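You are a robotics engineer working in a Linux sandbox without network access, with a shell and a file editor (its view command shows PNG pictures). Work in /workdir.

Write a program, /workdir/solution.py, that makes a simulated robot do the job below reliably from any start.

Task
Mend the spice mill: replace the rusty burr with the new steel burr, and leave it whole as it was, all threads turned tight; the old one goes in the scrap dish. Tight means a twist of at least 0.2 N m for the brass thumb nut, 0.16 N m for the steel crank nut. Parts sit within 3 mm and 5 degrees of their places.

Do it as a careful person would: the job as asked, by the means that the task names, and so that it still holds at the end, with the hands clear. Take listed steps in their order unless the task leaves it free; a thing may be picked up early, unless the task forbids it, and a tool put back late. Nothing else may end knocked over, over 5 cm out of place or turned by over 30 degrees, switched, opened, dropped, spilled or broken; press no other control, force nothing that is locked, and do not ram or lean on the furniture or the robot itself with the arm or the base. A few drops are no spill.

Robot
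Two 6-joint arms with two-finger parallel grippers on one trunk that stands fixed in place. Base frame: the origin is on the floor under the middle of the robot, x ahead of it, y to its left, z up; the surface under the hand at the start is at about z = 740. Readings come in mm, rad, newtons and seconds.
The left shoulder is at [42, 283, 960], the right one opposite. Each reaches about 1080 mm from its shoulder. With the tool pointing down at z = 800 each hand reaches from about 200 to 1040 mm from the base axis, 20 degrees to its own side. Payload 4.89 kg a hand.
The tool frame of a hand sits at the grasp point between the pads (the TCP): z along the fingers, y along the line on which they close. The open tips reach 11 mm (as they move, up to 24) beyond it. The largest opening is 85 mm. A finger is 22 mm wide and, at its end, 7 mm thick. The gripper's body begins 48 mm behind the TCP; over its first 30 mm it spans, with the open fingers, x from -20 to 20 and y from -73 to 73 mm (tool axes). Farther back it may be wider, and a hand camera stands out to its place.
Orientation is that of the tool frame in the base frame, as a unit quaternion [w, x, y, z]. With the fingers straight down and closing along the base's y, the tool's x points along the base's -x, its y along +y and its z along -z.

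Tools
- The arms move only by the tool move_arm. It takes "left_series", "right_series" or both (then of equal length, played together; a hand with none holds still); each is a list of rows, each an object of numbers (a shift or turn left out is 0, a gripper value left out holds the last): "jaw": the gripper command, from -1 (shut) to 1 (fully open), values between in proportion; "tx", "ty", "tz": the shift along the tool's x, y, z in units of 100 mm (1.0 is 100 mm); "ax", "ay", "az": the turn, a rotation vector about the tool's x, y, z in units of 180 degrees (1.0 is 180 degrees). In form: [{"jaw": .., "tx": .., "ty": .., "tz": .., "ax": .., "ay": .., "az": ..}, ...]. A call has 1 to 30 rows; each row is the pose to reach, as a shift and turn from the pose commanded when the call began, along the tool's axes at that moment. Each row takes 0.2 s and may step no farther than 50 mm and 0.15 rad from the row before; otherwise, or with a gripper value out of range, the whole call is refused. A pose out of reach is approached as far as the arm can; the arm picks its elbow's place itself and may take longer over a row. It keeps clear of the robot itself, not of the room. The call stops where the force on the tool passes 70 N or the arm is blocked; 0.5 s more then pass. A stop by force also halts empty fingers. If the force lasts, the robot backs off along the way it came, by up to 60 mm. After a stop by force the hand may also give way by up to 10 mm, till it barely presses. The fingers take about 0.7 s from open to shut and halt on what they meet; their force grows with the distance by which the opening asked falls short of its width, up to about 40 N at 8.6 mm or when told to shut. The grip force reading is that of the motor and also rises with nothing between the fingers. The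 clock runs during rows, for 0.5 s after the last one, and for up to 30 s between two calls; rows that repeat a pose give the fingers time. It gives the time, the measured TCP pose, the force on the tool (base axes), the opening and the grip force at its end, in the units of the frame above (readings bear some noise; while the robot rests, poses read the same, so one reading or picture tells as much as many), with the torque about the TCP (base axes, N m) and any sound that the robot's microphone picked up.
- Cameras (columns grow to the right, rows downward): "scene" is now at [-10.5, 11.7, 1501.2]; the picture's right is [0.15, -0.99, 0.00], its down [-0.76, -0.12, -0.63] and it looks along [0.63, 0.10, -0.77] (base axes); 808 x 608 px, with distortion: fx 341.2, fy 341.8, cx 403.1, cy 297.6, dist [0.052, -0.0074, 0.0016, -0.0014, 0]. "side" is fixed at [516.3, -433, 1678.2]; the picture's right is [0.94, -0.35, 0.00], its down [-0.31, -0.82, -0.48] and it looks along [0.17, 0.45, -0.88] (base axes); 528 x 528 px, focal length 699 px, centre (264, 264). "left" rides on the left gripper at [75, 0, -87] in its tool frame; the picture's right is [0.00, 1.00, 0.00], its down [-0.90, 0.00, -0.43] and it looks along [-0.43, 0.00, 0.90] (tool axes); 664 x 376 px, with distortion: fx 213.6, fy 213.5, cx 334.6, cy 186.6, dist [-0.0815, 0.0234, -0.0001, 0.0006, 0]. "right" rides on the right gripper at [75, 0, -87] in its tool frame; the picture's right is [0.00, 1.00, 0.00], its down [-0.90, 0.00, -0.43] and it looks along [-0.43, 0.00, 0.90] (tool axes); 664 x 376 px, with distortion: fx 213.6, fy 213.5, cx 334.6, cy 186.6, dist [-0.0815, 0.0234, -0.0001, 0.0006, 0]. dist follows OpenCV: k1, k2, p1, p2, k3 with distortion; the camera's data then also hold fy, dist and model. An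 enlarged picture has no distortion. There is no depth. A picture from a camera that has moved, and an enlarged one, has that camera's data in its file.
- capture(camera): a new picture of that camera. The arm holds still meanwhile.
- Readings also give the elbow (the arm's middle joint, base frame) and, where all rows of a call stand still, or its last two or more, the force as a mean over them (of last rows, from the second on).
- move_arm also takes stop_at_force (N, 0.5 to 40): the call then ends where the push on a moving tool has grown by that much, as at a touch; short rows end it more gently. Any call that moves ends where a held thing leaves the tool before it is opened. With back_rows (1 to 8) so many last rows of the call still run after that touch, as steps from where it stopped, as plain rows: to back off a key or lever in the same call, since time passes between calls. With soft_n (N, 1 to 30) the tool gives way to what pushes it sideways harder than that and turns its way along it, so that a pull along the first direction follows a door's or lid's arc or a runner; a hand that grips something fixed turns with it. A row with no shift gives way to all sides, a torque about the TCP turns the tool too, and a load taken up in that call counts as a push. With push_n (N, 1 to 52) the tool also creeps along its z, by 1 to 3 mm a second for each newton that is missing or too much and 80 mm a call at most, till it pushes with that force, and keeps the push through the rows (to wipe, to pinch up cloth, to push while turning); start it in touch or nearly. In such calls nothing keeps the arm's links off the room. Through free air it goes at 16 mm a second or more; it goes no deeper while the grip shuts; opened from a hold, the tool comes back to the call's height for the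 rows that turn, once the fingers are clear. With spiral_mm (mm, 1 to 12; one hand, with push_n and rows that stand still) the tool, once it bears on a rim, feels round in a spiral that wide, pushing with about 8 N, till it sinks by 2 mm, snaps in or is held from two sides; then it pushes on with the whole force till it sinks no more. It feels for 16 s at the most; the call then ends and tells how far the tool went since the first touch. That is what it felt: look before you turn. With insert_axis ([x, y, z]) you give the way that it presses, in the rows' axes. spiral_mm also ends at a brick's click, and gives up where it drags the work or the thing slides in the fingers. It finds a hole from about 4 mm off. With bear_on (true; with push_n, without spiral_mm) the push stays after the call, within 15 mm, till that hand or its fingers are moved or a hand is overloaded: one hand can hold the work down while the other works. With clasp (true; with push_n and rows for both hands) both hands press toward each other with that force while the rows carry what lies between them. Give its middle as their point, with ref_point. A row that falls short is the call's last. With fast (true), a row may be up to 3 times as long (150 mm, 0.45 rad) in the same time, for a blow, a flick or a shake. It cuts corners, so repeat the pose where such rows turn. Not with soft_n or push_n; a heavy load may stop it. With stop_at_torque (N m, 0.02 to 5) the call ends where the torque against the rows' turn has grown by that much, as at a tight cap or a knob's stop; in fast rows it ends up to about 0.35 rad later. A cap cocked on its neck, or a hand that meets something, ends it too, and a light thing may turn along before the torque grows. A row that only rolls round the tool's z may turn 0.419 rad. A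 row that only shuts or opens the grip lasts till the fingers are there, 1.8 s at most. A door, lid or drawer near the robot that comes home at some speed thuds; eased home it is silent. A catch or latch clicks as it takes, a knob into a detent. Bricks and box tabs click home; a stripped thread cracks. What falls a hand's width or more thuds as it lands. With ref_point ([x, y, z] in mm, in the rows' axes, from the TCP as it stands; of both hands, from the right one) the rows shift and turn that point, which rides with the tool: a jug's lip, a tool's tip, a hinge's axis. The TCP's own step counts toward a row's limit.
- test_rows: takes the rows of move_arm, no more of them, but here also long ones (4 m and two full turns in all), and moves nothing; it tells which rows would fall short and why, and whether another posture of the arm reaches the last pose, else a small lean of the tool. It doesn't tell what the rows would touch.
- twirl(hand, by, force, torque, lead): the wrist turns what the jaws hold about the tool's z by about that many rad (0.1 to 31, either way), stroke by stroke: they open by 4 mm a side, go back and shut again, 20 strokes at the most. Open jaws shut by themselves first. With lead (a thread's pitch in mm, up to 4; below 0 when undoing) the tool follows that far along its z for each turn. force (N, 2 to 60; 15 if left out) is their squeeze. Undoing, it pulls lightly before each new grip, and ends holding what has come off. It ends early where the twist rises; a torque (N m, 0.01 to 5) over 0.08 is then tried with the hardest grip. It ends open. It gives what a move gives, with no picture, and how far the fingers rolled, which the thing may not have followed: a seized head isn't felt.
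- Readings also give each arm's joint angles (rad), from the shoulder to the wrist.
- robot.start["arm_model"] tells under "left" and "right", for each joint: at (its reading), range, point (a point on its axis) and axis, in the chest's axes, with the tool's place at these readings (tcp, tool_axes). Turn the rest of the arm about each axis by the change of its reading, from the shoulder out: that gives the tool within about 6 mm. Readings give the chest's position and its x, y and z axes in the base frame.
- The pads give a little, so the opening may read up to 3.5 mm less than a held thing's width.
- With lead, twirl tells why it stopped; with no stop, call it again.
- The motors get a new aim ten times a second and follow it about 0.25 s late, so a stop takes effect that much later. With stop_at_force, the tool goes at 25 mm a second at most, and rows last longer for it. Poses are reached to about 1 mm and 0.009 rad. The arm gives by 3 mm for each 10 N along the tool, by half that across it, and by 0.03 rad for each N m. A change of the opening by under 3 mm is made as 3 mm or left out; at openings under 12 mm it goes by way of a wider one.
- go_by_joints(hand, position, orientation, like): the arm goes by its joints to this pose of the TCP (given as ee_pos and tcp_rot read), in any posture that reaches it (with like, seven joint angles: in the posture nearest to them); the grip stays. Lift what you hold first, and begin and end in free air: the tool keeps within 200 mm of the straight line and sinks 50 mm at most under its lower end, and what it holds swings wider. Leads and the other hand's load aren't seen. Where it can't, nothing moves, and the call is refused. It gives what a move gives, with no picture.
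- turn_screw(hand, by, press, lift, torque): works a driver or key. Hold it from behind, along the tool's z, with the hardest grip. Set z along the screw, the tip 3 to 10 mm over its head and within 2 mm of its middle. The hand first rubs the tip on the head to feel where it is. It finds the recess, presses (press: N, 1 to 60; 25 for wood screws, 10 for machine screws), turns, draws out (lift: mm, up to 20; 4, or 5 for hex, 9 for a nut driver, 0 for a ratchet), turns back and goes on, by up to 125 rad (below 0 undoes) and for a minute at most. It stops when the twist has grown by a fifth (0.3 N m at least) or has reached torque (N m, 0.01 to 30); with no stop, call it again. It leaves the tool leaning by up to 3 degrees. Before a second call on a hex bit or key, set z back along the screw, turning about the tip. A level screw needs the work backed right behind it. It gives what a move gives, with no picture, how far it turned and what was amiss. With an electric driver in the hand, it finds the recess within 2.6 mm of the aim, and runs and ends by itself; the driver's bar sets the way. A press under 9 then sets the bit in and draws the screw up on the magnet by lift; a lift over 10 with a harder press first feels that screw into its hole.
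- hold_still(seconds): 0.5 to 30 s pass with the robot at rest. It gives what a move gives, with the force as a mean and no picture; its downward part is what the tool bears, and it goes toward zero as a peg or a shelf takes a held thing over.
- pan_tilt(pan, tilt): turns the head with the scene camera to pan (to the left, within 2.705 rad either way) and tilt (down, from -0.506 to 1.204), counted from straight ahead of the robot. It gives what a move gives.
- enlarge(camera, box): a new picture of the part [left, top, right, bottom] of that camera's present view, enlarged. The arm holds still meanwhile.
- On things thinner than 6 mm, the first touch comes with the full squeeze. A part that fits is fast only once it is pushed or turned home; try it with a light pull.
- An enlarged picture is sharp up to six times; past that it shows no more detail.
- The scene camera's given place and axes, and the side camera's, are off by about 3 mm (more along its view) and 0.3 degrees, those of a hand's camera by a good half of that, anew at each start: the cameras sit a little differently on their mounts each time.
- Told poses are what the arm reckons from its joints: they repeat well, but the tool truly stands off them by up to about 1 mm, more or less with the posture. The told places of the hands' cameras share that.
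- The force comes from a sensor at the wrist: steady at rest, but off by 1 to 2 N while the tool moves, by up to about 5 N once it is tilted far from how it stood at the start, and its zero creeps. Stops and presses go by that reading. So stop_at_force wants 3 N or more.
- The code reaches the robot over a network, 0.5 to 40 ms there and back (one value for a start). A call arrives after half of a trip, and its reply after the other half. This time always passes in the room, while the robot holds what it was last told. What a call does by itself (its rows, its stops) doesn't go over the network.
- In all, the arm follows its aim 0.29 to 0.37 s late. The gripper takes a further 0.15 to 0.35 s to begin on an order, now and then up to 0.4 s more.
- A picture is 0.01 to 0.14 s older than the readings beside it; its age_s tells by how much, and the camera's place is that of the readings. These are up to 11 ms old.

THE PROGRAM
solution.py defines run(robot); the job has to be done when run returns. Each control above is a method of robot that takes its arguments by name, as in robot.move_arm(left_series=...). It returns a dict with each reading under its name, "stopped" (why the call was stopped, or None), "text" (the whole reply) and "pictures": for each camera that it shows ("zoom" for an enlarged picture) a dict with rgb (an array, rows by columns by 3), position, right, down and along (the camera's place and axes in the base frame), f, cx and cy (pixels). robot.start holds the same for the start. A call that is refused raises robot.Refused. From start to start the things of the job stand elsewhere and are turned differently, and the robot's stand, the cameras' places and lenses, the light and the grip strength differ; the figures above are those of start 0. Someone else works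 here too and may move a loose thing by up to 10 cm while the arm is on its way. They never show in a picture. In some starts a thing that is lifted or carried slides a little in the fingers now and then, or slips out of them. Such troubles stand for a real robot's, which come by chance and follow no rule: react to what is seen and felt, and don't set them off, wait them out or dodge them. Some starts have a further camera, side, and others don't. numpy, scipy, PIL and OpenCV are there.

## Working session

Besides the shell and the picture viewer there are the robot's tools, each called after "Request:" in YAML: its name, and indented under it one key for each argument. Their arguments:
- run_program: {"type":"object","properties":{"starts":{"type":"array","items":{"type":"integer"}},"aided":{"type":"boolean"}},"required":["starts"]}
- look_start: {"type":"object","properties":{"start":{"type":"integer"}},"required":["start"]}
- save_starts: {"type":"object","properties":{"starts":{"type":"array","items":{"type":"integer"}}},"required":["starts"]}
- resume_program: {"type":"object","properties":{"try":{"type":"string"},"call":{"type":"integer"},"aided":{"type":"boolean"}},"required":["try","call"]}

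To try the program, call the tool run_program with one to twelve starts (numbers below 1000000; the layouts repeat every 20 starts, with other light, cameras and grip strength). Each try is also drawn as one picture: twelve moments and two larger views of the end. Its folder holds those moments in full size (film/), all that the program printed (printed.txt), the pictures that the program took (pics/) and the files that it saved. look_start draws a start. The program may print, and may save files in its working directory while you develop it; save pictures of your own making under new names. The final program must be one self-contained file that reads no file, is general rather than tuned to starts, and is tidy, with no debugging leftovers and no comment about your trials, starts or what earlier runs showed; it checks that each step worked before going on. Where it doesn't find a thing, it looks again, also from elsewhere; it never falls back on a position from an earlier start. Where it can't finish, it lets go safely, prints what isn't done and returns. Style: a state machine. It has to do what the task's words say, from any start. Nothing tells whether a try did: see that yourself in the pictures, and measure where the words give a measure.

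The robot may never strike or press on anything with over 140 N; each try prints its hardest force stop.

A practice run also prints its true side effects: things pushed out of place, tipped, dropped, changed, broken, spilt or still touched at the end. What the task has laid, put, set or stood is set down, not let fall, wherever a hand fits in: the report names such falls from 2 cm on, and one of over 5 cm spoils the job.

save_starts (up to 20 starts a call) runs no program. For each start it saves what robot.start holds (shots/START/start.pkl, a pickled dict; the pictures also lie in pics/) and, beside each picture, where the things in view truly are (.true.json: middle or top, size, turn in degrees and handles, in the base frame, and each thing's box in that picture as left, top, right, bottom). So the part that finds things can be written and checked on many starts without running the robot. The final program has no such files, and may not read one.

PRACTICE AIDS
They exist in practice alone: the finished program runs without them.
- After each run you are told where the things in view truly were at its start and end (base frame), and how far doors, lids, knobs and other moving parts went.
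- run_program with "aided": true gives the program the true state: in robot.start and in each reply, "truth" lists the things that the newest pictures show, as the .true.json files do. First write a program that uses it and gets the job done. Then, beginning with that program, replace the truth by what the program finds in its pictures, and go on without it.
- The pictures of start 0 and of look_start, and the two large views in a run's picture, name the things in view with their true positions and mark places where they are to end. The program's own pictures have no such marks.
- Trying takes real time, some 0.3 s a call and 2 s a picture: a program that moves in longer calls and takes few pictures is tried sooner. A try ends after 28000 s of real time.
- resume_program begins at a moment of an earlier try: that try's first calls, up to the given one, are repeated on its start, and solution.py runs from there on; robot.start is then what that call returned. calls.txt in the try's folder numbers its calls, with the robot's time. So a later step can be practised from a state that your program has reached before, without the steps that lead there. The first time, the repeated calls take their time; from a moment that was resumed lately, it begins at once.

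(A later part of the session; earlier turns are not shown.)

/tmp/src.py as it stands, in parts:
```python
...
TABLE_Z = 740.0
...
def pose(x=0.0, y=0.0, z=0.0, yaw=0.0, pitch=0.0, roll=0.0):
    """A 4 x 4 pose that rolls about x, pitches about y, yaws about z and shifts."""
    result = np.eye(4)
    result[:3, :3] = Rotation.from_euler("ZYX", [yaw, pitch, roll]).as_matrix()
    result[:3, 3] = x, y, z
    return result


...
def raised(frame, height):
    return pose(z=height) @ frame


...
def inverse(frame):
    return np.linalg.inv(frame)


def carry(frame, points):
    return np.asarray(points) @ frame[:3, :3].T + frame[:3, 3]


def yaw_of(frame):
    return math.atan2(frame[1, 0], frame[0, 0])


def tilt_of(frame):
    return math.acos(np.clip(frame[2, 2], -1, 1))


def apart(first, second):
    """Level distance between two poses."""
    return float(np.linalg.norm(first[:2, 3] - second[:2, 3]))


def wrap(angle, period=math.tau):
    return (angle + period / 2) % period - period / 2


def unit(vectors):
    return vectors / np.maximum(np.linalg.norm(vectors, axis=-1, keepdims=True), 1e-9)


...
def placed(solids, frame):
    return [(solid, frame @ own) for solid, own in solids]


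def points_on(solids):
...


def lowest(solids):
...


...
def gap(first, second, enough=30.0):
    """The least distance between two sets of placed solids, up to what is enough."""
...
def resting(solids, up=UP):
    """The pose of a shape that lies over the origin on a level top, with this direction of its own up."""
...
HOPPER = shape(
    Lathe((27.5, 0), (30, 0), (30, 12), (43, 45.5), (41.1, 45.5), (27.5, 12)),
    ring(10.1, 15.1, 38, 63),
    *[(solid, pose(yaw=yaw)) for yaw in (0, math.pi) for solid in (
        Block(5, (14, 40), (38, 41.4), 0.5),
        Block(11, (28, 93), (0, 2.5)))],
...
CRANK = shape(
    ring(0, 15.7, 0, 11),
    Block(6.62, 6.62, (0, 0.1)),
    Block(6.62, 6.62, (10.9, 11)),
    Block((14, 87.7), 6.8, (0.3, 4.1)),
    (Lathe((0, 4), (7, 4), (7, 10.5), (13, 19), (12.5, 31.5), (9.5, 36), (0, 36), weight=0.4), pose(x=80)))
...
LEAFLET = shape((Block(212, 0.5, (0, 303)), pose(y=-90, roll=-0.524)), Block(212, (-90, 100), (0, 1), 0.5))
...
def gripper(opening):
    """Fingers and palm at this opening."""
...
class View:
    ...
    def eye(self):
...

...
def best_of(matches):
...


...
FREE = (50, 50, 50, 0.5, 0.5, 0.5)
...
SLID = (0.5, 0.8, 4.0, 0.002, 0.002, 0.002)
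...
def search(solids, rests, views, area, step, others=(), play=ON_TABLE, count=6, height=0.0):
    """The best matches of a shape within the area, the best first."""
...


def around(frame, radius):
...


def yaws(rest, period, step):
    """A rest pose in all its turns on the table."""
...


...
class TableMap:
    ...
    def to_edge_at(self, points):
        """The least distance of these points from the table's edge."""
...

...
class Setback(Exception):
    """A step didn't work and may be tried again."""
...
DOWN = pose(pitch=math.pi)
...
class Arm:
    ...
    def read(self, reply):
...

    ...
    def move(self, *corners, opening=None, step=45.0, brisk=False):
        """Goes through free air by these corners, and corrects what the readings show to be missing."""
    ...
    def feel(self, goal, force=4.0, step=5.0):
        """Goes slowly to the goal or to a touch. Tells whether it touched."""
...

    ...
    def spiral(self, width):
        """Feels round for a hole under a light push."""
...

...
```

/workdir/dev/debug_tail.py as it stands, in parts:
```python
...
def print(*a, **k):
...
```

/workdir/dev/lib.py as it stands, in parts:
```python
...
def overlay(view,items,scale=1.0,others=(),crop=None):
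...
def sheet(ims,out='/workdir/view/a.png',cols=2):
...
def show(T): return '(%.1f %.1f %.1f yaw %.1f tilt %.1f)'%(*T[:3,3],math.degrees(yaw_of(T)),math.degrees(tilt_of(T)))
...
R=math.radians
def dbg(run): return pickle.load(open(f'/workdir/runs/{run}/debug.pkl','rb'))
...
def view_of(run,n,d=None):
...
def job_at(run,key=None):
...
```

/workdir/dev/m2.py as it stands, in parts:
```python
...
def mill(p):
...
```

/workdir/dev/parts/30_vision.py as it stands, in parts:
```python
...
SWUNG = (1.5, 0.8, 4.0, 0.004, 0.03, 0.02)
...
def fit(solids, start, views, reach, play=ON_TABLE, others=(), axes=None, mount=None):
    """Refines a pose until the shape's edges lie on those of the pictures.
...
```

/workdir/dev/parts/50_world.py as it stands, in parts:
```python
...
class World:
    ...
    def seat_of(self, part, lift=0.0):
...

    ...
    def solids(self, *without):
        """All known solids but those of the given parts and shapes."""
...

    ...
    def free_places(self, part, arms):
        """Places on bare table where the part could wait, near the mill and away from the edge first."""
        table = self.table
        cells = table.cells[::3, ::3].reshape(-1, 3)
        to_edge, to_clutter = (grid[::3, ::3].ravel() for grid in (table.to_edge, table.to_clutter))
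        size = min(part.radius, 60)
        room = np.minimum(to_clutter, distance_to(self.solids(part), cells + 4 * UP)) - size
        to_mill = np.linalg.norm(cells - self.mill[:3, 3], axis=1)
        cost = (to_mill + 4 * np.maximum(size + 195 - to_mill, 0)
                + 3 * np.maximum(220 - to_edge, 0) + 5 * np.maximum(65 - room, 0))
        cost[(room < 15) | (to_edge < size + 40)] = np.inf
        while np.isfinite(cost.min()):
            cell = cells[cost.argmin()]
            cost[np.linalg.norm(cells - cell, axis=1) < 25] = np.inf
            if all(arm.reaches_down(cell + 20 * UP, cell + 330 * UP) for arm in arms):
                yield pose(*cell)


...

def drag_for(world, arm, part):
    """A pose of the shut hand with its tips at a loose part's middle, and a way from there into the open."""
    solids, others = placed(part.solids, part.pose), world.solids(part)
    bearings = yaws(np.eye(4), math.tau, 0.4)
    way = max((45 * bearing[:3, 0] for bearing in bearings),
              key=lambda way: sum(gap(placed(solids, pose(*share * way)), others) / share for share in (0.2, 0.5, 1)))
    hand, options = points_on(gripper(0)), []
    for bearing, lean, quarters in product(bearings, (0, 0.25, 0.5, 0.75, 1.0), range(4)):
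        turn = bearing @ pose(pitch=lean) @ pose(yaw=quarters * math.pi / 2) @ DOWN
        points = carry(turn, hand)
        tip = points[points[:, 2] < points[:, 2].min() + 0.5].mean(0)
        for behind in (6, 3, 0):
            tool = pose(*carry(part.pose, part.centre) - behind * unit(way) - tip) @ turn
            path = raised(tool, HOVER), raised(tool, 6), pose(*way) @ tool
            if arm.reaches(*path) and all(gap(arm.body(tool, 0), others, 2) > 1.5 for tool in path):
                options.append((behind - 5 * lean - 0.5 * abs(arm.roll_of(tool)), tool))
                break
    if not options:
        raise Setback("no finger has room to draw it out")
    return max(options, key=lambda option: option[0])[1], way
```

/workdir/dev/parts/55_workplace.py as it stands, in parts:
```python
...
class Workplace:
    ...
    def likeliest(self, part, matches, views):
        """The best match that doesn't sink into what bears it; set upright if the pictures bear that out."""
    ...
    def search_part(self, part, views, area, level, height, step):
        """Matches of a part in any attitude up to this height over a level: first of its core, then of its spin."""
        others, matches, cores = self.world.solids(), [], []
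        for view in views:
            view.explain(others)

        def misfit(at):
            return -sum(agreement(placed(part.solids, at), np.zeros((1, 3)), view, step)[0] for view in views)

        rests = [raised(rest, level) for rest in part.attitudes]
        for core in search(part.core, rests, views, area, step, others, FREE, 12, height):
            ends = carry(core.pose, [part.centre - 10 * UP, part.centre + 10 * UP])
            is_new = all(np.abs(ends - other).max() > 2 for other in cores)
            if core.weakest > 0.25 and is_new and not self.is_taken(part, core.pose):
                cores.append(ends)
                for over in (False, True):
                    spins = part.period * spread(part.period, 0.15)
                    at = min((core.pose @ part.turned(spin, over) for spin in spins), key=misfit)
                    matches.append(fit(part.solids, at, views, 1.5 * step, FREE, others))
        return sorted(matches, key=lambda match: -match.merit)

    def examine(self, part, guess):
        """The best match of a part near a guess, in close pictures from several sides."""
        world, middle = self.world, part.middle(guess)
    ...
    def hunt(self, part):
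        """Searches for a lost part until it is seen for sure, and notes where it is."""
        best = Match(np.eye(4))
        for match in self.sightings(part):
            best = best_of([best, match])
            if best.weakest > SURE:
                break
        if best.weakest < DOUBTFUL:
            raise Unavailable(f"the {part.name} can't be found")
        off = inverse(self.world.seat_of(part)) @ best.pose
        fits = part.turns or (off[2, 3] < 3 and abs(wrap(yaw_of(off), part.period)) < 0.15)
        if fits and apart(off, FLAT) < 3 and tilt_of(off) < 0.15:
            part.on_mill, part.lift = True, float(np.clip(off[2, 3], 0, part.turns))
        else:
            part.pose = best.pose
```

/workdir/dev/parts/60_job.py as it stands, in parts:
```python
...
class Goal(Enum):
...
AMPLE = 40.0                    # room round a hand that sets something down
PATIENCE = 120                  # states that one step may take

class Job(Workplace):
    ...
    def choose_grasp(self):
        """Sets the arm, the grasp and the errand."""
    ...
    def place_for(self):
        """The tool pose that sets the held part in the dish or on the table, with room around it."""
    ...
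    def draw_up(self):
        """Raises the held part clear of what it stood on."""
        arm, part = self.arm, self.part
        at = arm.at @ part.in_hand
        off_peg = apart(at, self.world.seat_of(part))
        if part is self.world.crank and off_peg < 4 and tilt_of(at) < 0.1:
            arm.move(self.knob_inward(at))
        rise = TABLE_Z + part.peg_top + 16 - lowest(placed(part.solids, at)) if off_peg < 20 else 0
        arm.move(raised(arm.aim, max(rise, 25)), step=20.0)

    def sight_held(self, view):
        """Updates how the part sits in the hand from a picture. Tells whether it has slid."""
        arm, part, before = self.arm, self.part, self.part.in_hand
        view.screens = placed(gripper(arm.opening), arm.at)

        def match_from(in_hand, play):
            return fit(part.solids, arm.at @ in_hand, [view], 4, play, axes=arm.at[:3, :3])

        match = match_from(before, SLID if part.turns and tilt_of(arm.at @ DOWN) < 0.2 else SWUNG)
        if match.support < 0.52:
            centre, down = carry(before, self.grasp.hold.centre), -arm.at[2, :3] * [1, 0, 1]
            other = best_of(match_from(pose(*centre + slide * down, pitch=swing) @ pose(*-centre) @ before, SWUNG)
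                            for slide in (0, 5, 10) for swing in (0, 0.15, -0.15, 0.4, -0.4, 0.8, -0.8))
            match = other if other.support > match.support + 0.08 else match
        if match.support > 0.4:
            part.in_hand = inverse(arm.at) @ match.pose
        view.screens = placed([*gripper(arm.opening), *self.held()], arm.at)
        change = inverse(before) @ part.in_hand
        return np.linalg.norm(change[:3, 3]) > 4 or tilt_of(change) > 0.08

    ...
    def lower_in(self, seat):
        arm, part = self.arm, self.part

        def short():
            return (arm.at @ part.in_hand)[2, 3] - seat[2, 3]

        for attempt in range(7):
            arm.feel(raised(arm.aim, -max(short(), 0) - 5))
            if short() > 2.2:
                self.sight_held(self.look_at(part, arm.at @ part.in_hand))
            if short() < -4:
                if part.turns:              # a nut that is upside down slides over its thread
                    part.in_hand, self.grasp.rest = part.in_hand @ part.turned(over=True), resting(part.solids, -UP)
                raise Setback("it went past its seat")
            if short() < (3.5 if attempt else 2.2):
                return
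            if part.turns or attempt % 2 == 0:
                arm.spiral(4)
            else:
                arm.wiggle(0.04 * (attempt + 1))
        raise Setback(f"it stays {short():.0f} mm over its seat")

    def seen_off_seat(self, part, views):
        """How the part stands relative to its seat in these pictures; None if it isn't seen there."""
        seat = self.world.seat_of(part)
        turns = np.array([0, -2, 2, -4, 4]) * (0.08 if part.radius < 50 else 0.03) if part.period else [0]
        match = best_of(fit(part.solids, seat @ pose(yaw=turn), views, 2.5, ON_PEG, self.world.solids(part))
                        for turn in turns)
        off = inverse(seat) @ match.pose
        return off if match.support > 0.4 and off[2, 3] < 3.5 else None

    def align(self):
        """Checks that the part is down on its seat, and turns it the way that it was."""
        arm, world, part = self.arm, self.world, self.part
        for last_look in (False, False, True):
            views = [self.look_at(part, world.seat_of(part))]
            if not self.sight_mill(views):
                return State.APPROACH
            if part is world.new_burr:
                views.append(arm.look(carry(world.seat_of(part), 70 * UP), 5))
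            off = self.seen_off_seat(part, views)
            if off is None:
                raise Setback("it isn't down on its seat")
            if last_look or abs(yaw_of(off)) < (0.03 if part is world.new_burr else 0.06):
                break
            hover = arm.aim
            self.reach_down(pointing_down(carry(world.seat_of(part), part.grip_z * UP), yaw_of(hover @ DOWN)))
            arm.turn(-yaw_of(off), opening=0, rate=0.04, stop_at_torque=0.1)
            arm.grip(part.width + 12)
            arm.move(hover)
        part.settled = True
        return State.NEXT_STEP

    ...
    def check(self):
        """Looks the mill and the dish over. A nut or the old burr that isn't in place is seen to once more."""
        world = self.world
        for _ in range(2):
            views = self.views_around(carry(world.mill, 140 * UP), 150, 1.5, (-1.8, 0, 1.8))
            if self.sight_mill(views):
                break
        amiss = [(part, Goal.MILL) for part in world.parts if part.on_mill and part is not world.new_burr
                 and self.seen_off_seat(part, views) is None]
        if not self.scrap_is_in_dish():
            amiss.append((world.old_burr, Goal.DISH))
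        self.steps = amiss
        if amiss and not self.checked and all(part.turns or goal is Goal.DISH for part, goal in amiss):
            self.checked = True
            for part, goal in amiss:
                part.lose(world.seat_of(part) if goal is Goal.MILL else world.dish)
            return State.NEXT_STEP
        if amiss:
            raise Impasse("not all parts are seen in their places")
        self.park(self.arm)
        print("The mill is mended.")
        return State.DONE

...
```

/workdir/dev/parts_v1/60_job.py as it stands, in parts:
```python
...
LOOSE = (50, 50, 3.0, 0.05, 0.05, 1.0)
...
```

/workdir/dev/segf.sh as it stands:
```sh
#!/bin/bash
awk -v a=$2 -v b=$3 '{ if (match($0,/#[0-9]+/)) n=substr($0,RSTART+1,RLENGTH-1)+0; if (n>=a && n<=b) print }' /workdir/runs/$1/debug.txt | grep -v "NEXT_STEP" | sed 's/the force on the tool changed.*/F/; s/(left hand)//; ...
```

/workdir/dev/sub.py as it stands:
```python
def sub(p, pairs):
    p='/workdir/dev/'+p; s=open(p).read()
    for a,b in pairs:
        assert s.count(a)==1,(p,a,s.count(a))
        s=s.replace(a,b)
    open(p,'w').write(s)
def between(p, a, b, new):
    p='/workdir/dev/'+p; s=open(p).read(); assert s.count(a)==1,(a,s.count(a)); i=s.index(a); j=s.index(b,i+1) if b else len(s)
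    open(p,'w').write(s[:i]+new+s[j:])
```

```bash
cd /workdir && dev/segf.sh 036_start57 189 224 150 | grep -v "fit HOPPER" | head -30; dev/segf.sh 036_start57 264 279 150 | head -16; cat > /tmp/v.py <<'EOF'
exec(open('/workdir/dev/lib.py').read())
run='036_start57'; d=dbg(run); job=job_at(run,(202,'ALIGN')); w=job.world
ims=[]
for n in (203,215,273,822):
    n=min(d['looks'],key=lambda k:abs(k-n)); v=view_of(run,n,d); ims.append(overlay(v,[placed(HOPPER,w.seat_of(w.hopper))] if n==215 else [],0.9))
sheet(ims)
EOF
python3 /tmp/v.py
```

```text
== FIT_IN hopper #189 498s cpu 174
 held hopper d [-0.33 -0.71 1.69] turn [-0.09 -0.44 -1.97] sup 0.61 pic 191 
 fit MILL (425.7 85.6 740.0 y50.8 t0.0) sup 0.70/0.69 d [0.17 0.19 0. ] dyaw -0.2 pics [191]
 #193 508s l rows 21 {'saf': 4.0} (425.3 86.1 930.3 y49.0 t0.5) w 1.32 F [-0.2 0.3 -2. ] Tz 0.03 op 29.7 row 19 : F
 held hopper d [ 0.27 -0.13 1.09] turn [ 0.02 0.41 -1.43] sup 0.51 pic 194 
 #195 515s l rows 3 {'push_n': 6, 'spiral_mm': 4} (424.1 87.6 929.9 y48.7 t0.5) w 1.31 F [ 1.4 -1.9 -0.6] Tz 0.01 op 29.7 row 3 : it sank and bears ag
 #196 516s l rows 5 {'saf': 4.0} (424.0 87.6 929.8 y48.7 t0.5) w 1.31 F [-0.4 -0.3 -1.7] Tz -0.01 op 29.7 row 2 : F
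 held hopper d [ 0.57 0.24 -0.71] turn [-0.05 0.38 -2.98] sup 0.57 pic 197 
 #198 520s l rows 12 {'push_n': 4} (424.0 87.7 926.6 y48.9 t0.6) w 1.32 F [ 0.7 -2.7 -2.3] Tz 0.12 op 29.3 
 #199 521s l rows 4 {'saf': 4.0} (424.3 87.4 916.3 y48.7 t0.6) w 1.31 F [-0.6 -0.4 -2.4] Tz 0.01 op 29.3 row 4 : F
 held hopper d [-0.73 0.01 -0.09] turn [-0.01 -0.88 -0.56] sup 0.49 pic 200 
 #201 523s l rows 1 (423.1 88.1 916.7 y48.7 t0.7) w 1.31 F [-0.3 0.1 0. ] Tz 0.01 op 41.6 
== ALIGN hopper #202 524s cpu 176
 fit MILL (425.4 86.1 740.0 y50.9 t0.0) sup 0.60/0.53 d [-0.33 0.56 -0. ] dyaw 0.1 pics [203]
 fit MILL (425.4 86.1 740.0 y50.9 t0.0) sup 0.60/0.53 d [ 0. -0. -0.] dyaw 0.0 pics [203]
 fit MILL (425.4 86.1 740.0 y50.9 t0.0) sup 0.60/0.53 d [ 0. -0. -0.] dyaw -0.0 pics [203]
 #205 528s l rows 8 {'saf': 6} (425.0 86.4 910.3 y48.8 t0.3) w 1.32 F [-1.1 -0.3 1. ] Tz 0.02 op 41.6 
 #206 530s l rows 4 {'stop_at_tor': 0.1} (425.5 86.3 911.5 y44.2 t0.1) w 1.24 F [-1.1 0.3 1.4] Tz -0.01 op 28.4 row 4 : the torque grew by the amount 
 #207 532s l rows 1 (425.5 86.3 911.5 y44.2 t0.1) w 1.24 F [ 0. -0.1 0.6] Tz 0.02 op 42.0 
 fit MILL (425.7 85.6 740.0 y50.8 t0.0) sup 0.62/0.51 d [ 0.27 -0.53 0. ] dyaw -0.0 pics [209]
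 fit MILL (425.7 85.6 740.0 y50.8 t0.0) sup 0.62/0.51 d [-0.01 0. 0. ] dyaw -0.0 pics [209]
 fit MILL (425.7 85.6 740.0 y50.8 t0.0) sup 0.62/0.51 d [0. 0. 0.] dyaw -0.0 pics [209]
 #211 537s l rows 8 {'saf': 6} (425.9 85.7 910.1 y48.9 t0.1) w 1.32 F [-0.7 0.5 1.1] Tz 0.03 op 42.0 
 #212 539s l rows 6 {'stop_at_tor': 0.1} (426.1 85.3 911.4 y43.8 t0.1) w 1.23 F [-0.8 0.3 0.3] Tz -0.08 op 28.4 row 6 : the torque grew by the amount 
 #213 540s l rows 1 (426.1 85.4 911.4 y44.0 t0.1) w 1.24 F [-1.3 -0.3 -0.2] Tz 0.02 op 42.0 
 fit MILL (426.2 85.7 740.0 y50.8 t0.0) sup 0.60/0.51 d [ 0.52 0.07 -0. ] dyaw -0.0 pics [215]
 fit MILL (426.2 85.7 740.0 y50.8 t0.0) sup 0.60/0.51 d [ 0.01 0. -0. ] dyaw 0.0 pics [215]
 fit MILL (426.2 85.7 740.0 y50.8 t0.0) sup 0.60/0.51 d [ 0.01 0. -0. ] dyaw 0.0 pics [215]
== APPROACH brass thumb nut #215 542s cpu 178
 grasp left MILL (491.0 -256.1 766.5 y-56.3 t0.0) w 26 rest tilt 0 place lean 0
== FIT_IN brass thumb nut #264 665s cpu 182
 held brass thumb nut d [-0.17 -0.61 -0.29] turn [-0. 0.01 -0. ] sup 0.81 pic 266 
 fit MILL (426.8 84.1 740.0 y50.8 t0.0) sup 0.41/0.37 d [ 0.25 -1.17 0. ] dyaw -0.0 pics [266]
 fit MILL (426.8 83.9 740.0 y50.8 t0.0) sup 0.41/0.37 d [ 0.05 -0.25 0. ] dyaw -0.0 pics [266]
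 fit MILL (426.8 83.9 740.0 y50.8 t0.0) sup 0.41/0.37 d [ 0.05 -0.24 0. ] dyaw -0.0 pics [266]
 search MILL 6s ['(425.8 85.0 740.0 y50.7 t0.0) 0.54/0.49', '(425.8 85.0 740.0 y50.7 t0.0) 0.54/0.49', '(426.2 84.6 740.0 y62.1 t0.0) 0.53/0.48'] pics
== FIT_IN brass thumb nut #271 680s cpu 189
 held brass thumb nut d [-0.11 -0.27 0.9 ] turn [ 0. 0.01 -0. ] sup 0.84 pic 274 
 fit MILL (426.6 84.7 740.0 y50.8 t0.0) sup 0.38/0.34 d [ 0.82 -0.23 -0. ] dyaw 0.0 pics [274]
 fit MILL (426.6 84.7 740.0 y50.8 t0.0) sup 0.38/0.34 d [ 0.01 0. -0. ] dyaw 0.0 pics [274]
 fit MILL (426.6 84.7 740.0 y50.8 t0.0) sup 0.38/0.34 d [ 0.01 0. -0. ] dyaw -0.0 pics [274]
 search MILL 4s ['(426.5 84.6 740.0 y62.3 t0.0) 0.54/0.49', '(425.8 84.9 740.0 y50.8 t0.0) 0.54/0.48', '(425.8 84.9 740.0 y50.8 t0.0) 0.53/0.48'] pics
== FIT_IN brass thumb nut #279 700s cpu 193
 held brass thumb nut d [-0.18 0.36 -0.62] turn [ 0. 0.01 -0. ] sup 0.79 pic 282 
 fit MILL (427.8 83.8 740.0 y62.6 t0.0) sup 0.33/0.24 d [ 1.3 -0.7 0. ] dyaw 0.3 pics [282]
 fit MILL (427.8 83.8 740.0 y62.5 t0.0) sup 0.33/0.24 d [ 0.01 -0.02 0. ] dyaw -0.0 pics [282]
```

View /workdir/view/a.png

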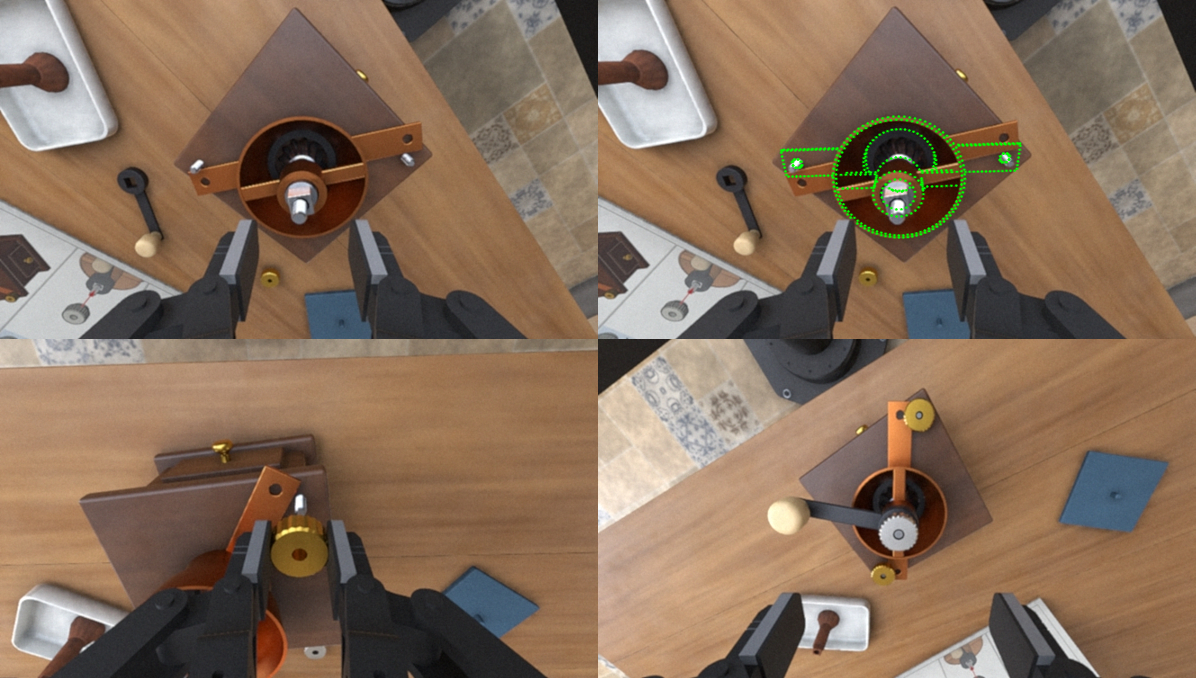

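```bash
cd /workdir && grep -n "^STAYED\|^SLID\|^SWUNG\|^ON_PEG\|^LOOSE\|^SETTLED\|^FREE\|^LEVEL\|^ON_TABLE" dev/parts/30_vision.py; sed -n '/^def fit/,/^def /p' dev/parts/30_vision.py | head -60; cat > /tmp/v.py <<'EOF'
exec(open('/workdir/dev/lib.py').read())
run='036_start57'; d=dbg(run); job=job_at(run,(189,'FIT_IN')); w=job.world; H=w.hopper.in_hand
for n in (191,194,197,200):
    v=view_of(run,n,d); at=d['looks'][n][1]
    ms=[fit(HOPPER,at@H@pose(yaw=R(a)),[v],4,SWUNG,axes=at[:3,:3]) for a in (0,-3,3,-6,6,-10,10,14)]
    print(n,' '.join('%.1f:%.2f'%(math.degrees(wrap(yaw_of(m.pose)-yaw_of(w.mill),math.pi)),m.support) for m in ms))
EOF
python3 /tmp/v.py; grep -h "held hopper" runs/03[26]_*/debug.txt | awk '{print $(NF-2)}' | sort | awk '{a[NR]=$1}END{print NR,a[1],a[2],a[3],a[4],a[5],a[6],a[7],a[int(NR/2)]}'; dev/segf.sh 036_start57 182 189 150 | grep "grasp\|HOPPER"
```

```text
136:ON_TABLE = (50, 50, 0.01, 0.0001, 0.0001, 1.0)
137:STAYED = (50, 50, 0.01, 0.0001, 0.0001, 0.08)
138:LEVEL = (50, 50, 3.0, 0.0001, 0.0001, 1.0)
139:LOOSE = (50, 50, 3.0, 0.05, 0.05, 1.0)
140:SETTLED = (3.0, 3.0, 1.5, 0.08, 0.08, 0.15)
141:FREE = (50, 50, 50, 0.5, 0.5, 0.5)
142:ON_PEG = (0.15, 0.15, 4.0, 0.005, 0.005, 0.2)
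143:SLID = (0.5, 0.8, 4.0, 0.002, 0.002, 0.002)
144:SWUNG = (1.5, 0.8, 4.0, 0.004, 0.03, 0.02)
def fit(solids, start, views, reach, play=ON_TABLE, others=(), axes=None, mount=None):
    """Refines a pose until the shape's edges lie on those of the pictures.

    reach is the error of the start in mm. play is the expected error of shift and turn, along the
    base's axes or the given ones. A mount that the views share is refined in place along with it.
    """
    axes = np.eye(3) if axes is None else axes
    stiffness = 1 / np.square([*play, *(MOUNT_PLAY if mount is not None else [1e-6] * 6)])
    change, current = np.zeros(12), start
    if mount is not None:
        change[6:] = *mount[:3, 3], *turn_of(mount)
    rounds = [reach * 0.6 ** k for k in range(max(1, round(math.log(reach / 0.7, 1 / 0.6))))] + [0.7, 0.7]
    for width in rounds:
        slopes, errors, weights, slack = [], [], [], []
        whole, total, matched = 0.0, np.zeros(4), np.zeros(4)
        for view in views:
            size = view.pixel_size(current[:3, 3])
            step = max(4 * size, 1.2, width)
            points, normals, weight = outline(placed(solids, current), view, step)
            inside = view.shows(view.pixels(points)) & ~hidden([*others, *view.screens], points, view.eye)
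            whole += weight.sum()
            if inside.sum() < 4:
                continue
            points, normals, weight = points[inside], normals[inside], weight[inside]
            offset, clear = snap(view, points, normals, max(width / size, 2.0))
            local = view.local(points)
            across = np.column_stack([normals, -(normals * local[:, :2]).sum(1) / local[:, 2]])
            in_base = across @ view.frame[:3, :3].T
            slopes.append(np.hstack([in_base @ axes, np.cross(points - current[:3, 3], in_base) @ axes,
                                     -across, -np.cross(local, across)]))
            errors.append(offset * local[:, 2] / view.f)
            noise = math.hypot(0.25, 0.6 * size)
            weights.append(weight * clear * 0.3 / noise ** 2)
            slack.append(np.full(len(points), max(noise, 0.4 * width)))
            shared = by_bearing(in_base, weight)
            total += shared.sum(0)
            matched += (clear * np.exp(-0.5 * (errors[-1] / (1.5 * noise)) ** 2)) @ shared
        if not slopes:
            return Match(start)
        slopes, errors, weights, slack = map(np.concatenate, (slopes, errors, weights, slack))
        move = np.zeros(12)
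        for scale in (3, 2, 1, 1, 1):
            trust = weights / (1 + ((errors - slopes @ move) / (scale * slack)) ** 2)
            move = np.linalg.solve((slopes.T * trust) @ slopes + np.diag(stiffness),
                                   (slopes.T * trust) @ errors - stiffness * change)
        change += move
        current = twist(start[:3, 3] + axes @ change[:3], axes @ change[3:6])
        current[:3, :3] = current[:3, :3] @ start[:3, :3]
        if mount is not None:
            mount[:] = twist(change[6:9], change[9:])
    shares = matched / total * min(1, 2 * total.sum() / whole)
    return Match(current, shares @ total / total.sum(), shares.min())


def agreement(solids, shifts, view, step):
191 2.1:0.61 0.0:0.47 3.0:0.64 -6.9:0.46 3.1:0.64 -11.3:0.47 8.5:0.46 14.2:0.45
194 -0.6:0.50 -4.7:0.49 4.6:0.67 -9.1:0.47 4.7:0.67 -11.6:0.47 5.3:0.66 10.1:0.51
197 -1.1:0.49 -4.7:0.48 2.0:0.50 -9.0:0.48 5.5:0.67 -12.3:0.47 6.1:0.66 10.7:0.51
200 -1.3:0.47 -6.0:0.45 -0.2:0.48 -8.4:0.45 4.2:0.50 -12.6:0.48 9.3:0.64 9.7:0.65
55 0.49 0.51 0.57 0.61 0.65 0.66 0.66 0.72
```

```bash
cd /workdir && cat > /tmp/e6.py <<'EOF'
exec(open('/workdir/dev/sub.py').read())
sub('parts/60_job.py', [
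('''        match = match_from(before, SLID if part.turns and tilt_of(arm.at @ DOWN) < 0.2 else SWUNG)
        if match.support < 0.52:
            centre, down = carry(before, self.grasp.hold.centre), -arm.at[2, :3] * [1, 0, 1]
''', '''        match = match_from(before, SLID if part.turns and tilt_of(arm.at @ DOWN) < 0.2 else SWUNG)
        hold = np.array(self.grasp.hold.centre, float)
        if part.radius > 50:
            spun = (before @ pose(*hold, spin) @ pose(*-hold) for spin in 0.045 * SPINS[1:])
            match = best_of([match, *(match_from(in_hand, SWUNG) for in_hand in spun)])
            match = match_from(inverse(arm.at) @ match.pose, SWUNG)
        if match.support < 0.52:
            centre, down = carry(before, hold), -arm.at[2, :3] * [1, 0, 1]
'''),
("PATIENCE = 120 ", "SPINS = np.array([0, -1, 1, -2, 2, -3, 3, -4, 4])\nASKEW = 0.075                   # the turn from its seat at which a part is out of place\nPATIENCE = 120 "),
('''            if part.turns or attempt % 2 == 0:
                arm.spiral(4)
''', '''            if part is self.world.hopper and abs(yaw_of(inverse(seat) @ arm.at @ part.in_hand)) > 0.02:
                arm.move(raised(arm.aim, 4), raised(seat @ inverse(part.in_hand), max(short() + 4, 20)))
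            elif part.turns or attempt % 2 == 0:
                arm.spiral(4)
'''),
('''        turns = np.array([0, -2, 2, -4, 4]) * (0.08 if part.radius < 50 else 0.03) if part.period else [0]
''', '''        turns = SPINS * (0.1 if part.radius < 50 else 0.06) if part.period else [0]
'''),
('''            if last_look or abs(yaw_of(off)) < (0.03 if part is world.new_burr else 0.06):
                break
''', '''            if abs(yaw_of(off)) < (ASKEW if last_look else 0.03 if part is world.new_burr else 0.06):
                break
            if last_look or part is world.hopper:
                raise Setback("it stands askew on its seat")
'''),
('''        amiss = [(part, Goal.MILL) for part in world.parts if part.on_mill and part is not world.new_burr
                 and self.seen_off_seat(part, views) is None]
''', '''        offs = {part: self.seen_off_seat(part, views) for part in world.parts
                if part.on_mill and part is not world.new_burr}
        amiss = [(part, Goal.MILL) for part, off in offs.items()
                 if off is None or part.period and abs(yaw_of(off)) > ASKEW]
''')])
sub('parts/55_workplace.py', [("part.period)) < 0.15)", "part.period)) < 0.1)")])
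EOF
python3 /tmp/e6.py; for r in runs/03[26]_*; do awk '/== FIT_IN hopper/{f=1} /== ALIGN hopper/{if(f)printf "%d ",n; f=0;n=0} f&&/stop_at_for/{n++}' $r/debug.txt; done; echo; dev/segf.sh 036_start58 386 750 230 | grep "slipped\|HUNT\|examined\|rows.*left the" | cut -c1-150 | awk '!/examined/ || /0\.[4-9][0-9]\/0\.[3-9]/' | head -30
```

```text
1 1 1 1 1 1 1 1 1 1 1 1 1 1 1 1 2 1 1 3 1 1 1 1 
 #392 1071s l rows 20 (654.8 252.8 980.9 y-64.0 t0.4) w -1.06 F [ 0.4 -0.6 0.5] Tz -0.02 op 0.0 row 12 : the held thing left the tool; the commanded 
crank: it slipped out of the fingers
 examined (696.9 -150.0 747.7 y95.9 t76.6) -> (700.4 -151.8 748.7 y98.5 t65.4) 0.46/0.35
 HUNT crank 435s None middle None mill [484. 89.] TRUE []
 examined (696.8 -147.4 748.4 y95.7 t76.5) -> (699.1 -148.9 750.6 y96.5 t67.8) 0.45/0.44
 HUNT crank 520s (699.1 -148.9 750.6 y96.5 t67.8) middle [ 707. -111. 763.] mill [484. 91.] TRUE []
 HUNT crank 463s None middle None mill [484. 89.] TRUE []
```

```bash
cd /workdir && dev/segf.sh 036_start58 392 450 250 | grep "search_part\|examined" | cut -c1-200 | head -8; cat > /tmp/v.py <<'EOF'
exec(open('/workdir/dev/lib.py').read())
run='036_start58'; d=dbg(run); job=job_at(run,(394,'LOCATE')) if (394,'LOCATE') in d['states'] else job_at(run); w=job.world
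ns=[n for n in sorted(d['looks']) if n>392][:9]; print(ns, show(w.leaflet))
ims=[]
for n in [ns[i] for i in (0,1,2,3)]:
    v=view_of(run,n,d); ims.append(overlay(v,[placed(LEAFLET,w.leaflet)],0.9))
sheet(ims)
EOF
python3 /tmp/v.py
```

```text
 search_part 9s ['(691.6 327.4 754.1 y-68.0 t27.5) 0.39/0.28', '(692.3 323.1 765.0 y-67.7 t147.3) 0.37/0.29'] pics [396, 398, 400]
 search_part 13s ['(696.7 327.1 755.9 y-77.0 t23.9) 0.34/0.30', '(697.0 327.0 755.5 y-77.2 t23.4) 0.33/0.28', '(696.8 325.6 755.3 y-70.3 t20.7) 0.29/0.25'] pics [403, 405, 407]
 examined (691.6 327.4 754.1 y-68.0 t27.5) -> (696.8 325.6 755.3 y-70.3 t20.7) 0.29/0.25
 search_part 8s [] pics [409, 411, 413]
 search_part 11s ['(696.6 310.8 727.0 y83.9 t70.0) 0.44/0.23', '(696.9 306.2 730.1 y88.3 t71.5) 0.44/0.22', '(689.7 87.2 776.7 y-77.8 t98.4) 0.33/0.31'] pics [415, 417, 419]
 search_part 13s ['(689.1 84.1 781.4 y-67.2 t60.7) 0.40/0.34', '(695.8 77.3 786.6 y-58.2 t119.0) 0.38/0.31', '(678.6 77.2 775.7 y-78.4 t94.8) 0.35/0.29'] pics [422, 424, 426]
 examined (689.7 87.2 776.7 y-77.8 t98.4) -> (684.3 78.8 778.0 y-66.1 t112.6) 0.28/0.23
 search_part 19s ['(696.4 318.8 747.3 y-73.7 t16.0) 0.40/0.36', '(696.3 318.9 747.5 y-73.6 t15.9) 0.39/0.36', '(611.7 564.4 776.9 y140.5 t92.1) 0.30/0.27'] pics [428, 430, 432]
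[396, 398, 400, 403, 405, 407, 409, 411, 413] (770.7 38.4 740.0 yaw -88.9 tilt 0.0)
```

View /workdir/view/a.png

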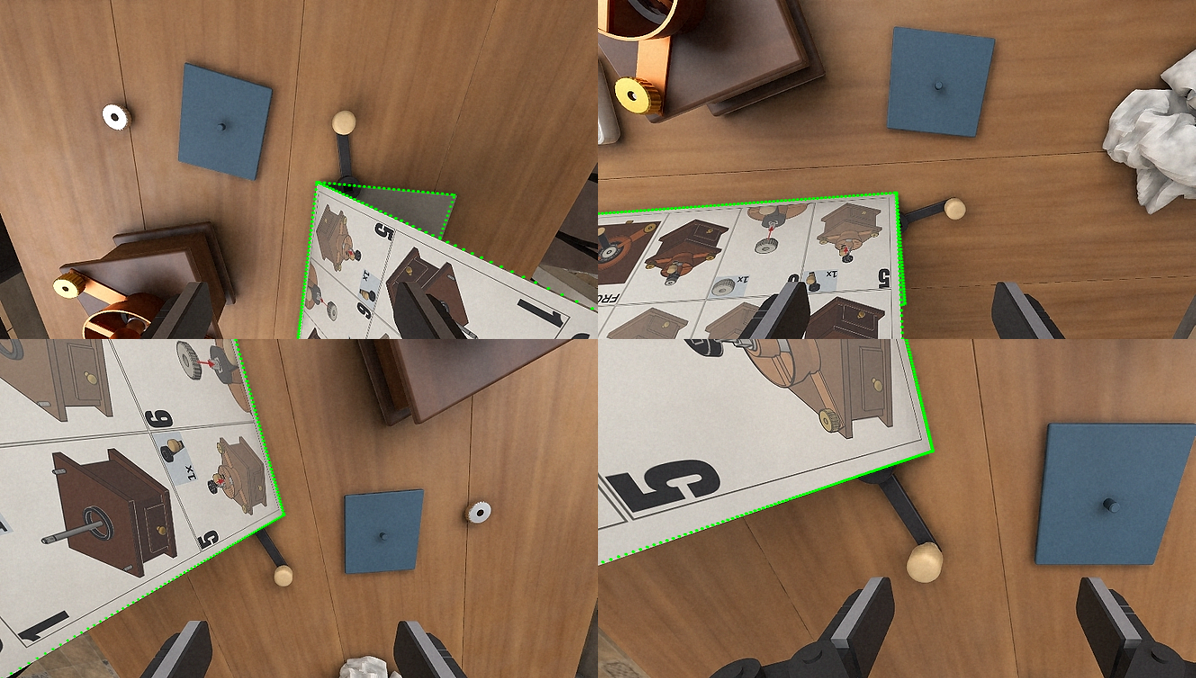

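```bash
cd /workdir; cat > dev/t32.py <<'EOF'
import re,glob,math,os
for f in sorted(glob.glob('/workdir/runs/0[1-9][0-9]_*/debug.txt')):
    L=open(f).read().split('\n')
    if any('DROP after' in l for l in L) or int(f.split('/')[-2][:3]) in (20,24,27): continue
    state=''; last=None
    for i,l in enumerate(L):
        if l.startswith('=='): state=l.split()[1]
        if 'slipped out' in l and 'nut' in l and state!='UNSCREW':
            m=re.search(r'rows (\d+) .*?\((\S+) (\S+) (\S+) y.*row (\d+)',L[i-1])
            h=next((x for x in L[i:] if 'HUNT' in x),'')
            g=re.search(r'middle \[ *(\S+) +(\S+) +(\S+)\] mill \[ *(\S+) +(\S+) *\]',h); mm=re.search(r'mill \[ *(\S+) +(\S+) *\]',h)
            if not m or not mm: continue
            x,y,z=map(float,m.groups()[1:4]); mx,my=map(float,mm.groups())
            out='LOST' if not g else 'went %3.0f z%s %s'%(math.hypot(float(g[1])-x,float(g[2])-y),g[3],'rim' if re.search(r't(8\d|9\d)\.',h) else '')
            print(f.split('/')[-2][:3]+f.split('start')[1][:2],state[:3],'row %s/%s'%(m[5],m[1]),'x%.0f h%.0f'%(x,z-766),'mill d%.0f'%math.hypot(x-mx,y-my),out)
EOF
python3 dev/t32.py; dev/segf.sh 036_start59 92 95 170
```

```text
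02928 SET row 8/8 x476 h14 mill d203 went   3 z748. 
02929 PIC row 3/3 x429 h30 mill d204 went  21 z752. rim
02934 SET row 11/11 x655 h142 mill d308 went 140 z753. rim
03250 SET row 6/6 x685 h219 mill d207 went 122 z754. rim
03250 SET row 17/17 x535 h168 mill d211 went  12 z748. 
03250 FIT row 4/10 x685 h164 mill d208 went  29 z753. rim
03657 FIT row 6/20 x426 h344 mill d0 went 303 z754. rim
03657 FIT row 3/7 x396 h344 mill d38 went  63 z749. 
03658 SET row 6/13 x627 h147 mill d144 went  46 z748. 
03658 PIC row 3/3 x445 h30 mill d319 went   4 z748. 
03659 SET row 6/16 x419 h218 mill d37 LOST
 #92 298s l rows 1 {'saf': 4.0} (370.4 181.9 884.2 y139.9 t0.2) w 2.75 F [ 0.5 -0.7 -0.1] Tz 0.00 op 25.9 
== SET_DOWN brass thumb nut #93 299s cpu 162
 SOUND heard: thud
 #94 301s l rows 16 (419.3 164.6 984.1 y123.7 t0.4) w 2.47 F [ 0.5 -0.7 0.5] Tz -0.02 op 0.0 row 6 : the held thing left the tool; the commanded p
brass thumb nut: it slipped out of the fingers
== RECOVER brass thumb nut #94 301s cpu 163
 SOUND heard: thud, thud
 #95 303s l rows 1 (419.3 164.6 984.0 y123.7 t0.4) w 2.47 F [ 0.5 -0.5 0.5] Tz -0.01 op 34.8 
```

```bash
cd /workdir && grep -h "HUNT crank" runs/0[2-3]*/debug.txt | grep -o "([0-9.]* [-0-9.]* 7[4-7][0-9.]* y[-0-9.]* t[0-9.]*)" | awk '{print $3,$5}' | tr -d ')' | sort -t t -k2 -n | tr '\n' ';'; echo; sed -n '/^def guesses/,/^def around/p' dev/parts/30_vision.py | head -48
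```

```text
740.0 t0.0;740.0 t0.0;740.0 t0.0;740.0 t0.0;740.0 t0.0;740.0 t0.0;740.0 t0.0;740.0 t0.0;740.0 t0.0;740.0 t0.0;740.0 t0.0;740.0 t0.0;748.8 t18.5;750.6 t67.8;755.3 t73.4;754.9 t73.8;755.4 t74.6;754.9 t75.2;754.6 t75.6;755.5 t90.2;755.0 t90.4;755.5 t90.4;755.8 t90.6;754.9 t164.2;754.9 t164.5;754.2 t164.6;754.7 t164.6;754.8 t164.6;758.7 t166.9;758.1 t167.7;
def guesses(solids, rests, views, area, step, others=(), count=6, height=0.0):
    """The likeliest poses of a shape on a grid over the area (x from, x to, y from, y to), in any rest.

    It may lie higher than its rests by up to the given height.
    """
    found = []
    tile = max(140, 24 * step)
    for low_x in np.arange(area[0], area[1], tile):
        for low_y in np.arange(area[2], area[3], tile):
            spots = np.mgrid[low_x:min(low_x + tile, area[1]):step, low_y:min(low_y + tile, area[3]):step,
                             0:height + 1:step].reshape(3, -1).T
            probes = spots + (min(rest[2, 3] for rest in rests) + 14) * UP
            sights = [(view, view.shows(view.pixels(probes)) & ~hidden([*others, *view.screens], probes, view.eye))
                      for view in views]
            sights = [(view, seen) for view, seen in sights if seen.any()]
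            if not sights:
                continue
            middle = spots.mean(0)
            for rest in rests:
                score = sum(seen * agreement(placed(solids, pose(*middle) @ rest), spots - middle, view, step)
                            for view, seen in sights) / np.sqrt(1 + sum(seen for _, seen in sights))
                for _ in range(2):
                    best = score.argmax()
                    found.append((score[best], pose(*spots[best]) @ rest))
                    score[np.linalg.norm(spots - spots[best], axis=1) < 4 * step] = 0
    chosen = []
    for score, guess in sorted(found, key=lambda item: -item[0]):
        if len(chosen) < count and score > 0 and sum(apart(guess, other) < 4 * step for other in chosen) < 3:
            chosen.append(guess)
    return chosen


def search(solids, rests, views, area, step, others=(), play=ON_TABLE, count=6, height=0.0):
    """The best matches of a shape within the area, the best first."""
    matches = [fit(solids, guess, views, 1.5 * step, play, others)
               for guess in guesses(solids, rests, views, area, step, others, count, height)]
    return sorted(matches, key=lambda match: -match.merit)


def around(frame, radius):
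```

```bash
cd /workdir && cat > /tmp/e7.py <<'EOF'
exec(open('/workdir/dev/sub.py').read())
sub('parts/55_workplace.py', [
('''                    matches.append(fit(part.solids, at, views, 1.5 * step, FREE, others))
        return sorted''', '''                    matches.append(fit(part.solids, at, views, 1.5 * step, FREE, others))
        if part is self.world.crank:        # its flat hub may have slid under something
            rests = yaws(raised(resting(CRANK), level), math.tau, 0.13)
            matches += search(CRANK, rests, views, area, step, others, LOOSE, 4)
        return sorted''')])
between('parts/50_world.py', 'def drag_for(', '    hand, options = points_on(gripper(0)), []', '''def room_over(solids, others):
    """How much room placed solids have on their way straight up."""
    return min(gap(placed(solids, pose(z=height)), others) for height in range(20, 101, 16))


def way_out(solids, others):
    """The short level way that takes placed solids best into the open."""
    def room(way):
        return room_over(placed(solids, pose(*way)), others) + sum(
            gap(placed(solids, pose(*share * way)), others) / share for share in (0.2, 0.5, 1))

    return max((45 * bearing[:3, 0] for bearing in yaws(np.eye(4), math.tau, 0.4)), key=room)


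def drag_for(world, arm, part):
    """A pose of the shut hand with its tips at a loose part's middle, and a way from there into the open."""
    others, bearings = world.solids(part), yaws(np.eye(4), math.tau, 0.4)
    way = way_out(placed(part.solids, part.pose), others)
''')
sub('parts/60_job.py', [
('''        rise = TABLE_Z + part.peg_top + 16 - lowest(placed(part.solids, at)) if off_peg < 20 else 0
''', '''        solids, others = placed(part.solids, at), self.world.solids()
        if lowest(solids) < TABLE_Z + 10 and room_over(solids, others) < 2:
            arm.feel(pose(*way_out(solids, others)) @ arm.aim)
        rise = TABLE_Z + part.peg_top + 16 - lowest(solids) if off_peg < 20 else 0
''')])
sub('parts/50_world.py', [
('''        """Places on bare table where the part could wait, near the mill and away from the edge first."""''',
 '''        """Places on bare table where the part could wait: near its own side of the mill and far from the edge first."""'''),
('''        cost = (to_mill + 4 * np.maximum(size + 195 - to_mill, 0)
''', '''        across = (cells - self.seat_of(part)[:3, 3]) @ self.mill[:3, :3] @ -unit(part.seat[:3, 3] * [1, 1, 0])
        cost = (to_mill + 4 * np.maximum(size + 195 - to_mill, 0) + 2 * np.maximum(across, 0)
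''')])
EOF
python3 /tmp/e7.py; cat > /tmp/v.py <<'EOF'
exec(open('/workdir/dev/lib.py').read())
run='036_start58'; d=dbg(run); k=[k for k in d['states'] if k[1]=='LOCATE' and k[0]>390][0]; print(k); job=job_at(run,k); w=job.world; part=w.crank
job.use=lambda arm: setattr(job,'arm',arm)
for ns,area in (((396,398,400),around(part.last_seen,170)),((403,405,407),None)):
    views=[view_of(run,n,d) for n in ns]; t=time.time()
    if area: ms=job.search_part(part,views,area,TABLE_Z,20,5.1)
    else: ms=[job.likeliest(part,[fit(CRANK,ms[0].pose,views,5,FREE,w.solids())],views)]
    print(['%s %.2f/%.2f'%(show(m.pose),m.support,m.weakest) for m in ms[:3]],'%.0fs'%(time.time()-t))
part.pose=ms[0].pose; t=time.time(); job.choose_grasp(); g=job.grasp; print(show(part.pose@g.tool@DOWN),g.width,job.errand,'%.0fs'%(time.time()-t))
s=placed(CRANK,raised(part.pose,5)); o=w.solids(part); print(room_over(s,o),way_out(s,o),room_over(placed(s,pose(*way_out(s,o))),o))
# parking of the brass nuts
for st in range(51,63):
    run='036_start%d'%st; d=dbg(run); ks=[k for k in d['states'] if k[1]=='SET_DOWN']; out=[]
    for k in ks[2:4]:
        job=job_at(run,k); w=job.world
        if 'brass' not in job.part.name: continue
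        job.arm.aim=w.seat_of(job.part)@inverse(job.part.in_hand); p=job.place_for(); s=w.seat_of(job.part)
        out.append('stud %s -> %s edge %.0f'%(s[:2,3].round(),p[:2,3].round(),w.table.to_edge_at(p[None,:3,3])))
    if st%3==0 or st==59: print(st,w.mill[:2,3].round(),*out)
EOF
python3 /tmp/v.py
```

```text
(394, 'LOCATE')
['(717.7 246.9 741.4 yaw 106.2 tilt 1.7) 0.69/0.65', '(679.0 122.4 759.4 yaw -88.4 tilt 73.4) 0.54/0.27', '(706.7 258.2 744.1 yaw -60.6 tilt 75.6) 0.39/0.37'] 26s
['(717.9 247.3 742.7 yaw 107.2 tilt 0.0) 0.75/0.71'] 0s
(694.4 319.2 780.8 yaw -87.8 tilt 0.0) 26 Goal.TABLE 3s
-0.16340202172781876 [-8.78 44.14  0.  ] 26.560808717983548
51 [480.  -1.] stud [453.  75.] -> [760. 300.] edge 405Traceback (most recent call last):
  File "/tmp/v.py", line 17, in <module>
    job.arm.aim=w.seat_of(job.part)@inverse(job.part.in_hand); p=job.place_for(); s=w.seat_of(job.part)
                                                                 ~~~~~~~~~~~~~^^
  File "src", line 1704, in place_for
Setback: there is no room to set it down
```

```bash
cd /workdir && cat > /tmp/v.py <<'EOF'
exec(open('/workdir/dev/lib.py').read())
for st in range(51,63):
    run='036_start%d'%st; d=dbg(run); ks=[k for k in d['states'] if k[1]=='SET_DOWN']; out=[]
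    for k in ks[:5]:
        job=job_at(run,k); w=job.world
        if 'brass' not in job.part.name or job.part.in_hand is None or job.arm.holding==0 or apart(job.arm.aim,w.seat_of(job.part))>10: continue
        s=w.seat_of(job.part); nxt=[kk for kk in d['states'] if kk[0]>k[0]][0]; old=pickle.loads(d['states'][nxt])['parts'][w.parts.index(job.part)]['pose']
        try: p=job.place_for(); out.append('| stud %s -> %s e%.0f (was %s)'%((s-w.mill)[:2,3].round(),(p-w.mill)[:2,3].round(),w.table.to_edge_at(p[None,:3,3]),None if old is None else (old-w.mill)[:2,3].round()))
        except Setback as e: out.append('| NOROOM %s %s'%(k,show(job.arm.aim@DOWN)))
    print(st,w.mill[:2,3].round(),*out)
EOF
python3 /tmp/v.py | sed 's/\. / /g; s/\.\]/]/g; s/  */ /g'
```

```text
51 [480 -2] | stud [-26 78] -> [280 303] e405 (was [205 3])
52 [426 120] | stud [-51 64] -> [-13 211] e200 (was [-14 212]) | stud [ 51 -64] -> [184 -29] e390 (was [183 -29])
53 [367 78] | stud [-13 81] -> [152 118] e340 (was [151 118]) | stud [ 13 -81] -> [ 228 -168] e395 (was None)
54 [362 221] | NOROOM (92, 'SET_DOWN') (296.9 270.2 908.8 yaw 153.6 tilt 0.0) | stud [ 65 -51] -> [279 -10] e420 (was [278 -9])
55 [505 5] | stud [-44 69] -> [ 30 207] e210 (was [209 11]) | stud [ 44 -69] -> [240 101] e420 (was [224 100])
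56 [513 -46] | stud [-74 36] -> [ 7 332] e205 (was [186 92]) | stud [ 74 -36] -> [187 1] e385 (was [186 2])
57 [426 86] | stud [-64 52] -> [ 64 365] e220 (was [169 124]) | stud [ 64 -52] -> [ 65 -341] e220 (was [ 66 -342])
58 [484 90] | stud [-71 42] -> [-39 316] e220 (was [-39 317])
59 [433 131] | stud [-64 52] -> [ 11 201] e220 (was None) | stud [ 64 -52] -> [192 -41] e405 (was [192 -41])
60 [527 76] | stud [-35 74] -> [293 240] e330 (was [ 11 -272]) | stud [ 36 -74] -> [174 -1] e375 (was [143 118])
61 [549 7] | stud [16 81] -> [ 1 218] e185 (was [196 -7]) | stud [-15 -81] -> [ 90 -127] e275 (was [ 1 218])
62 [381 6] | stud [-44 70] -> [109 160] e270 (was [213 -6]) | stud [ 44 -69] -> [199 -66] e355 (was [123 158])
```

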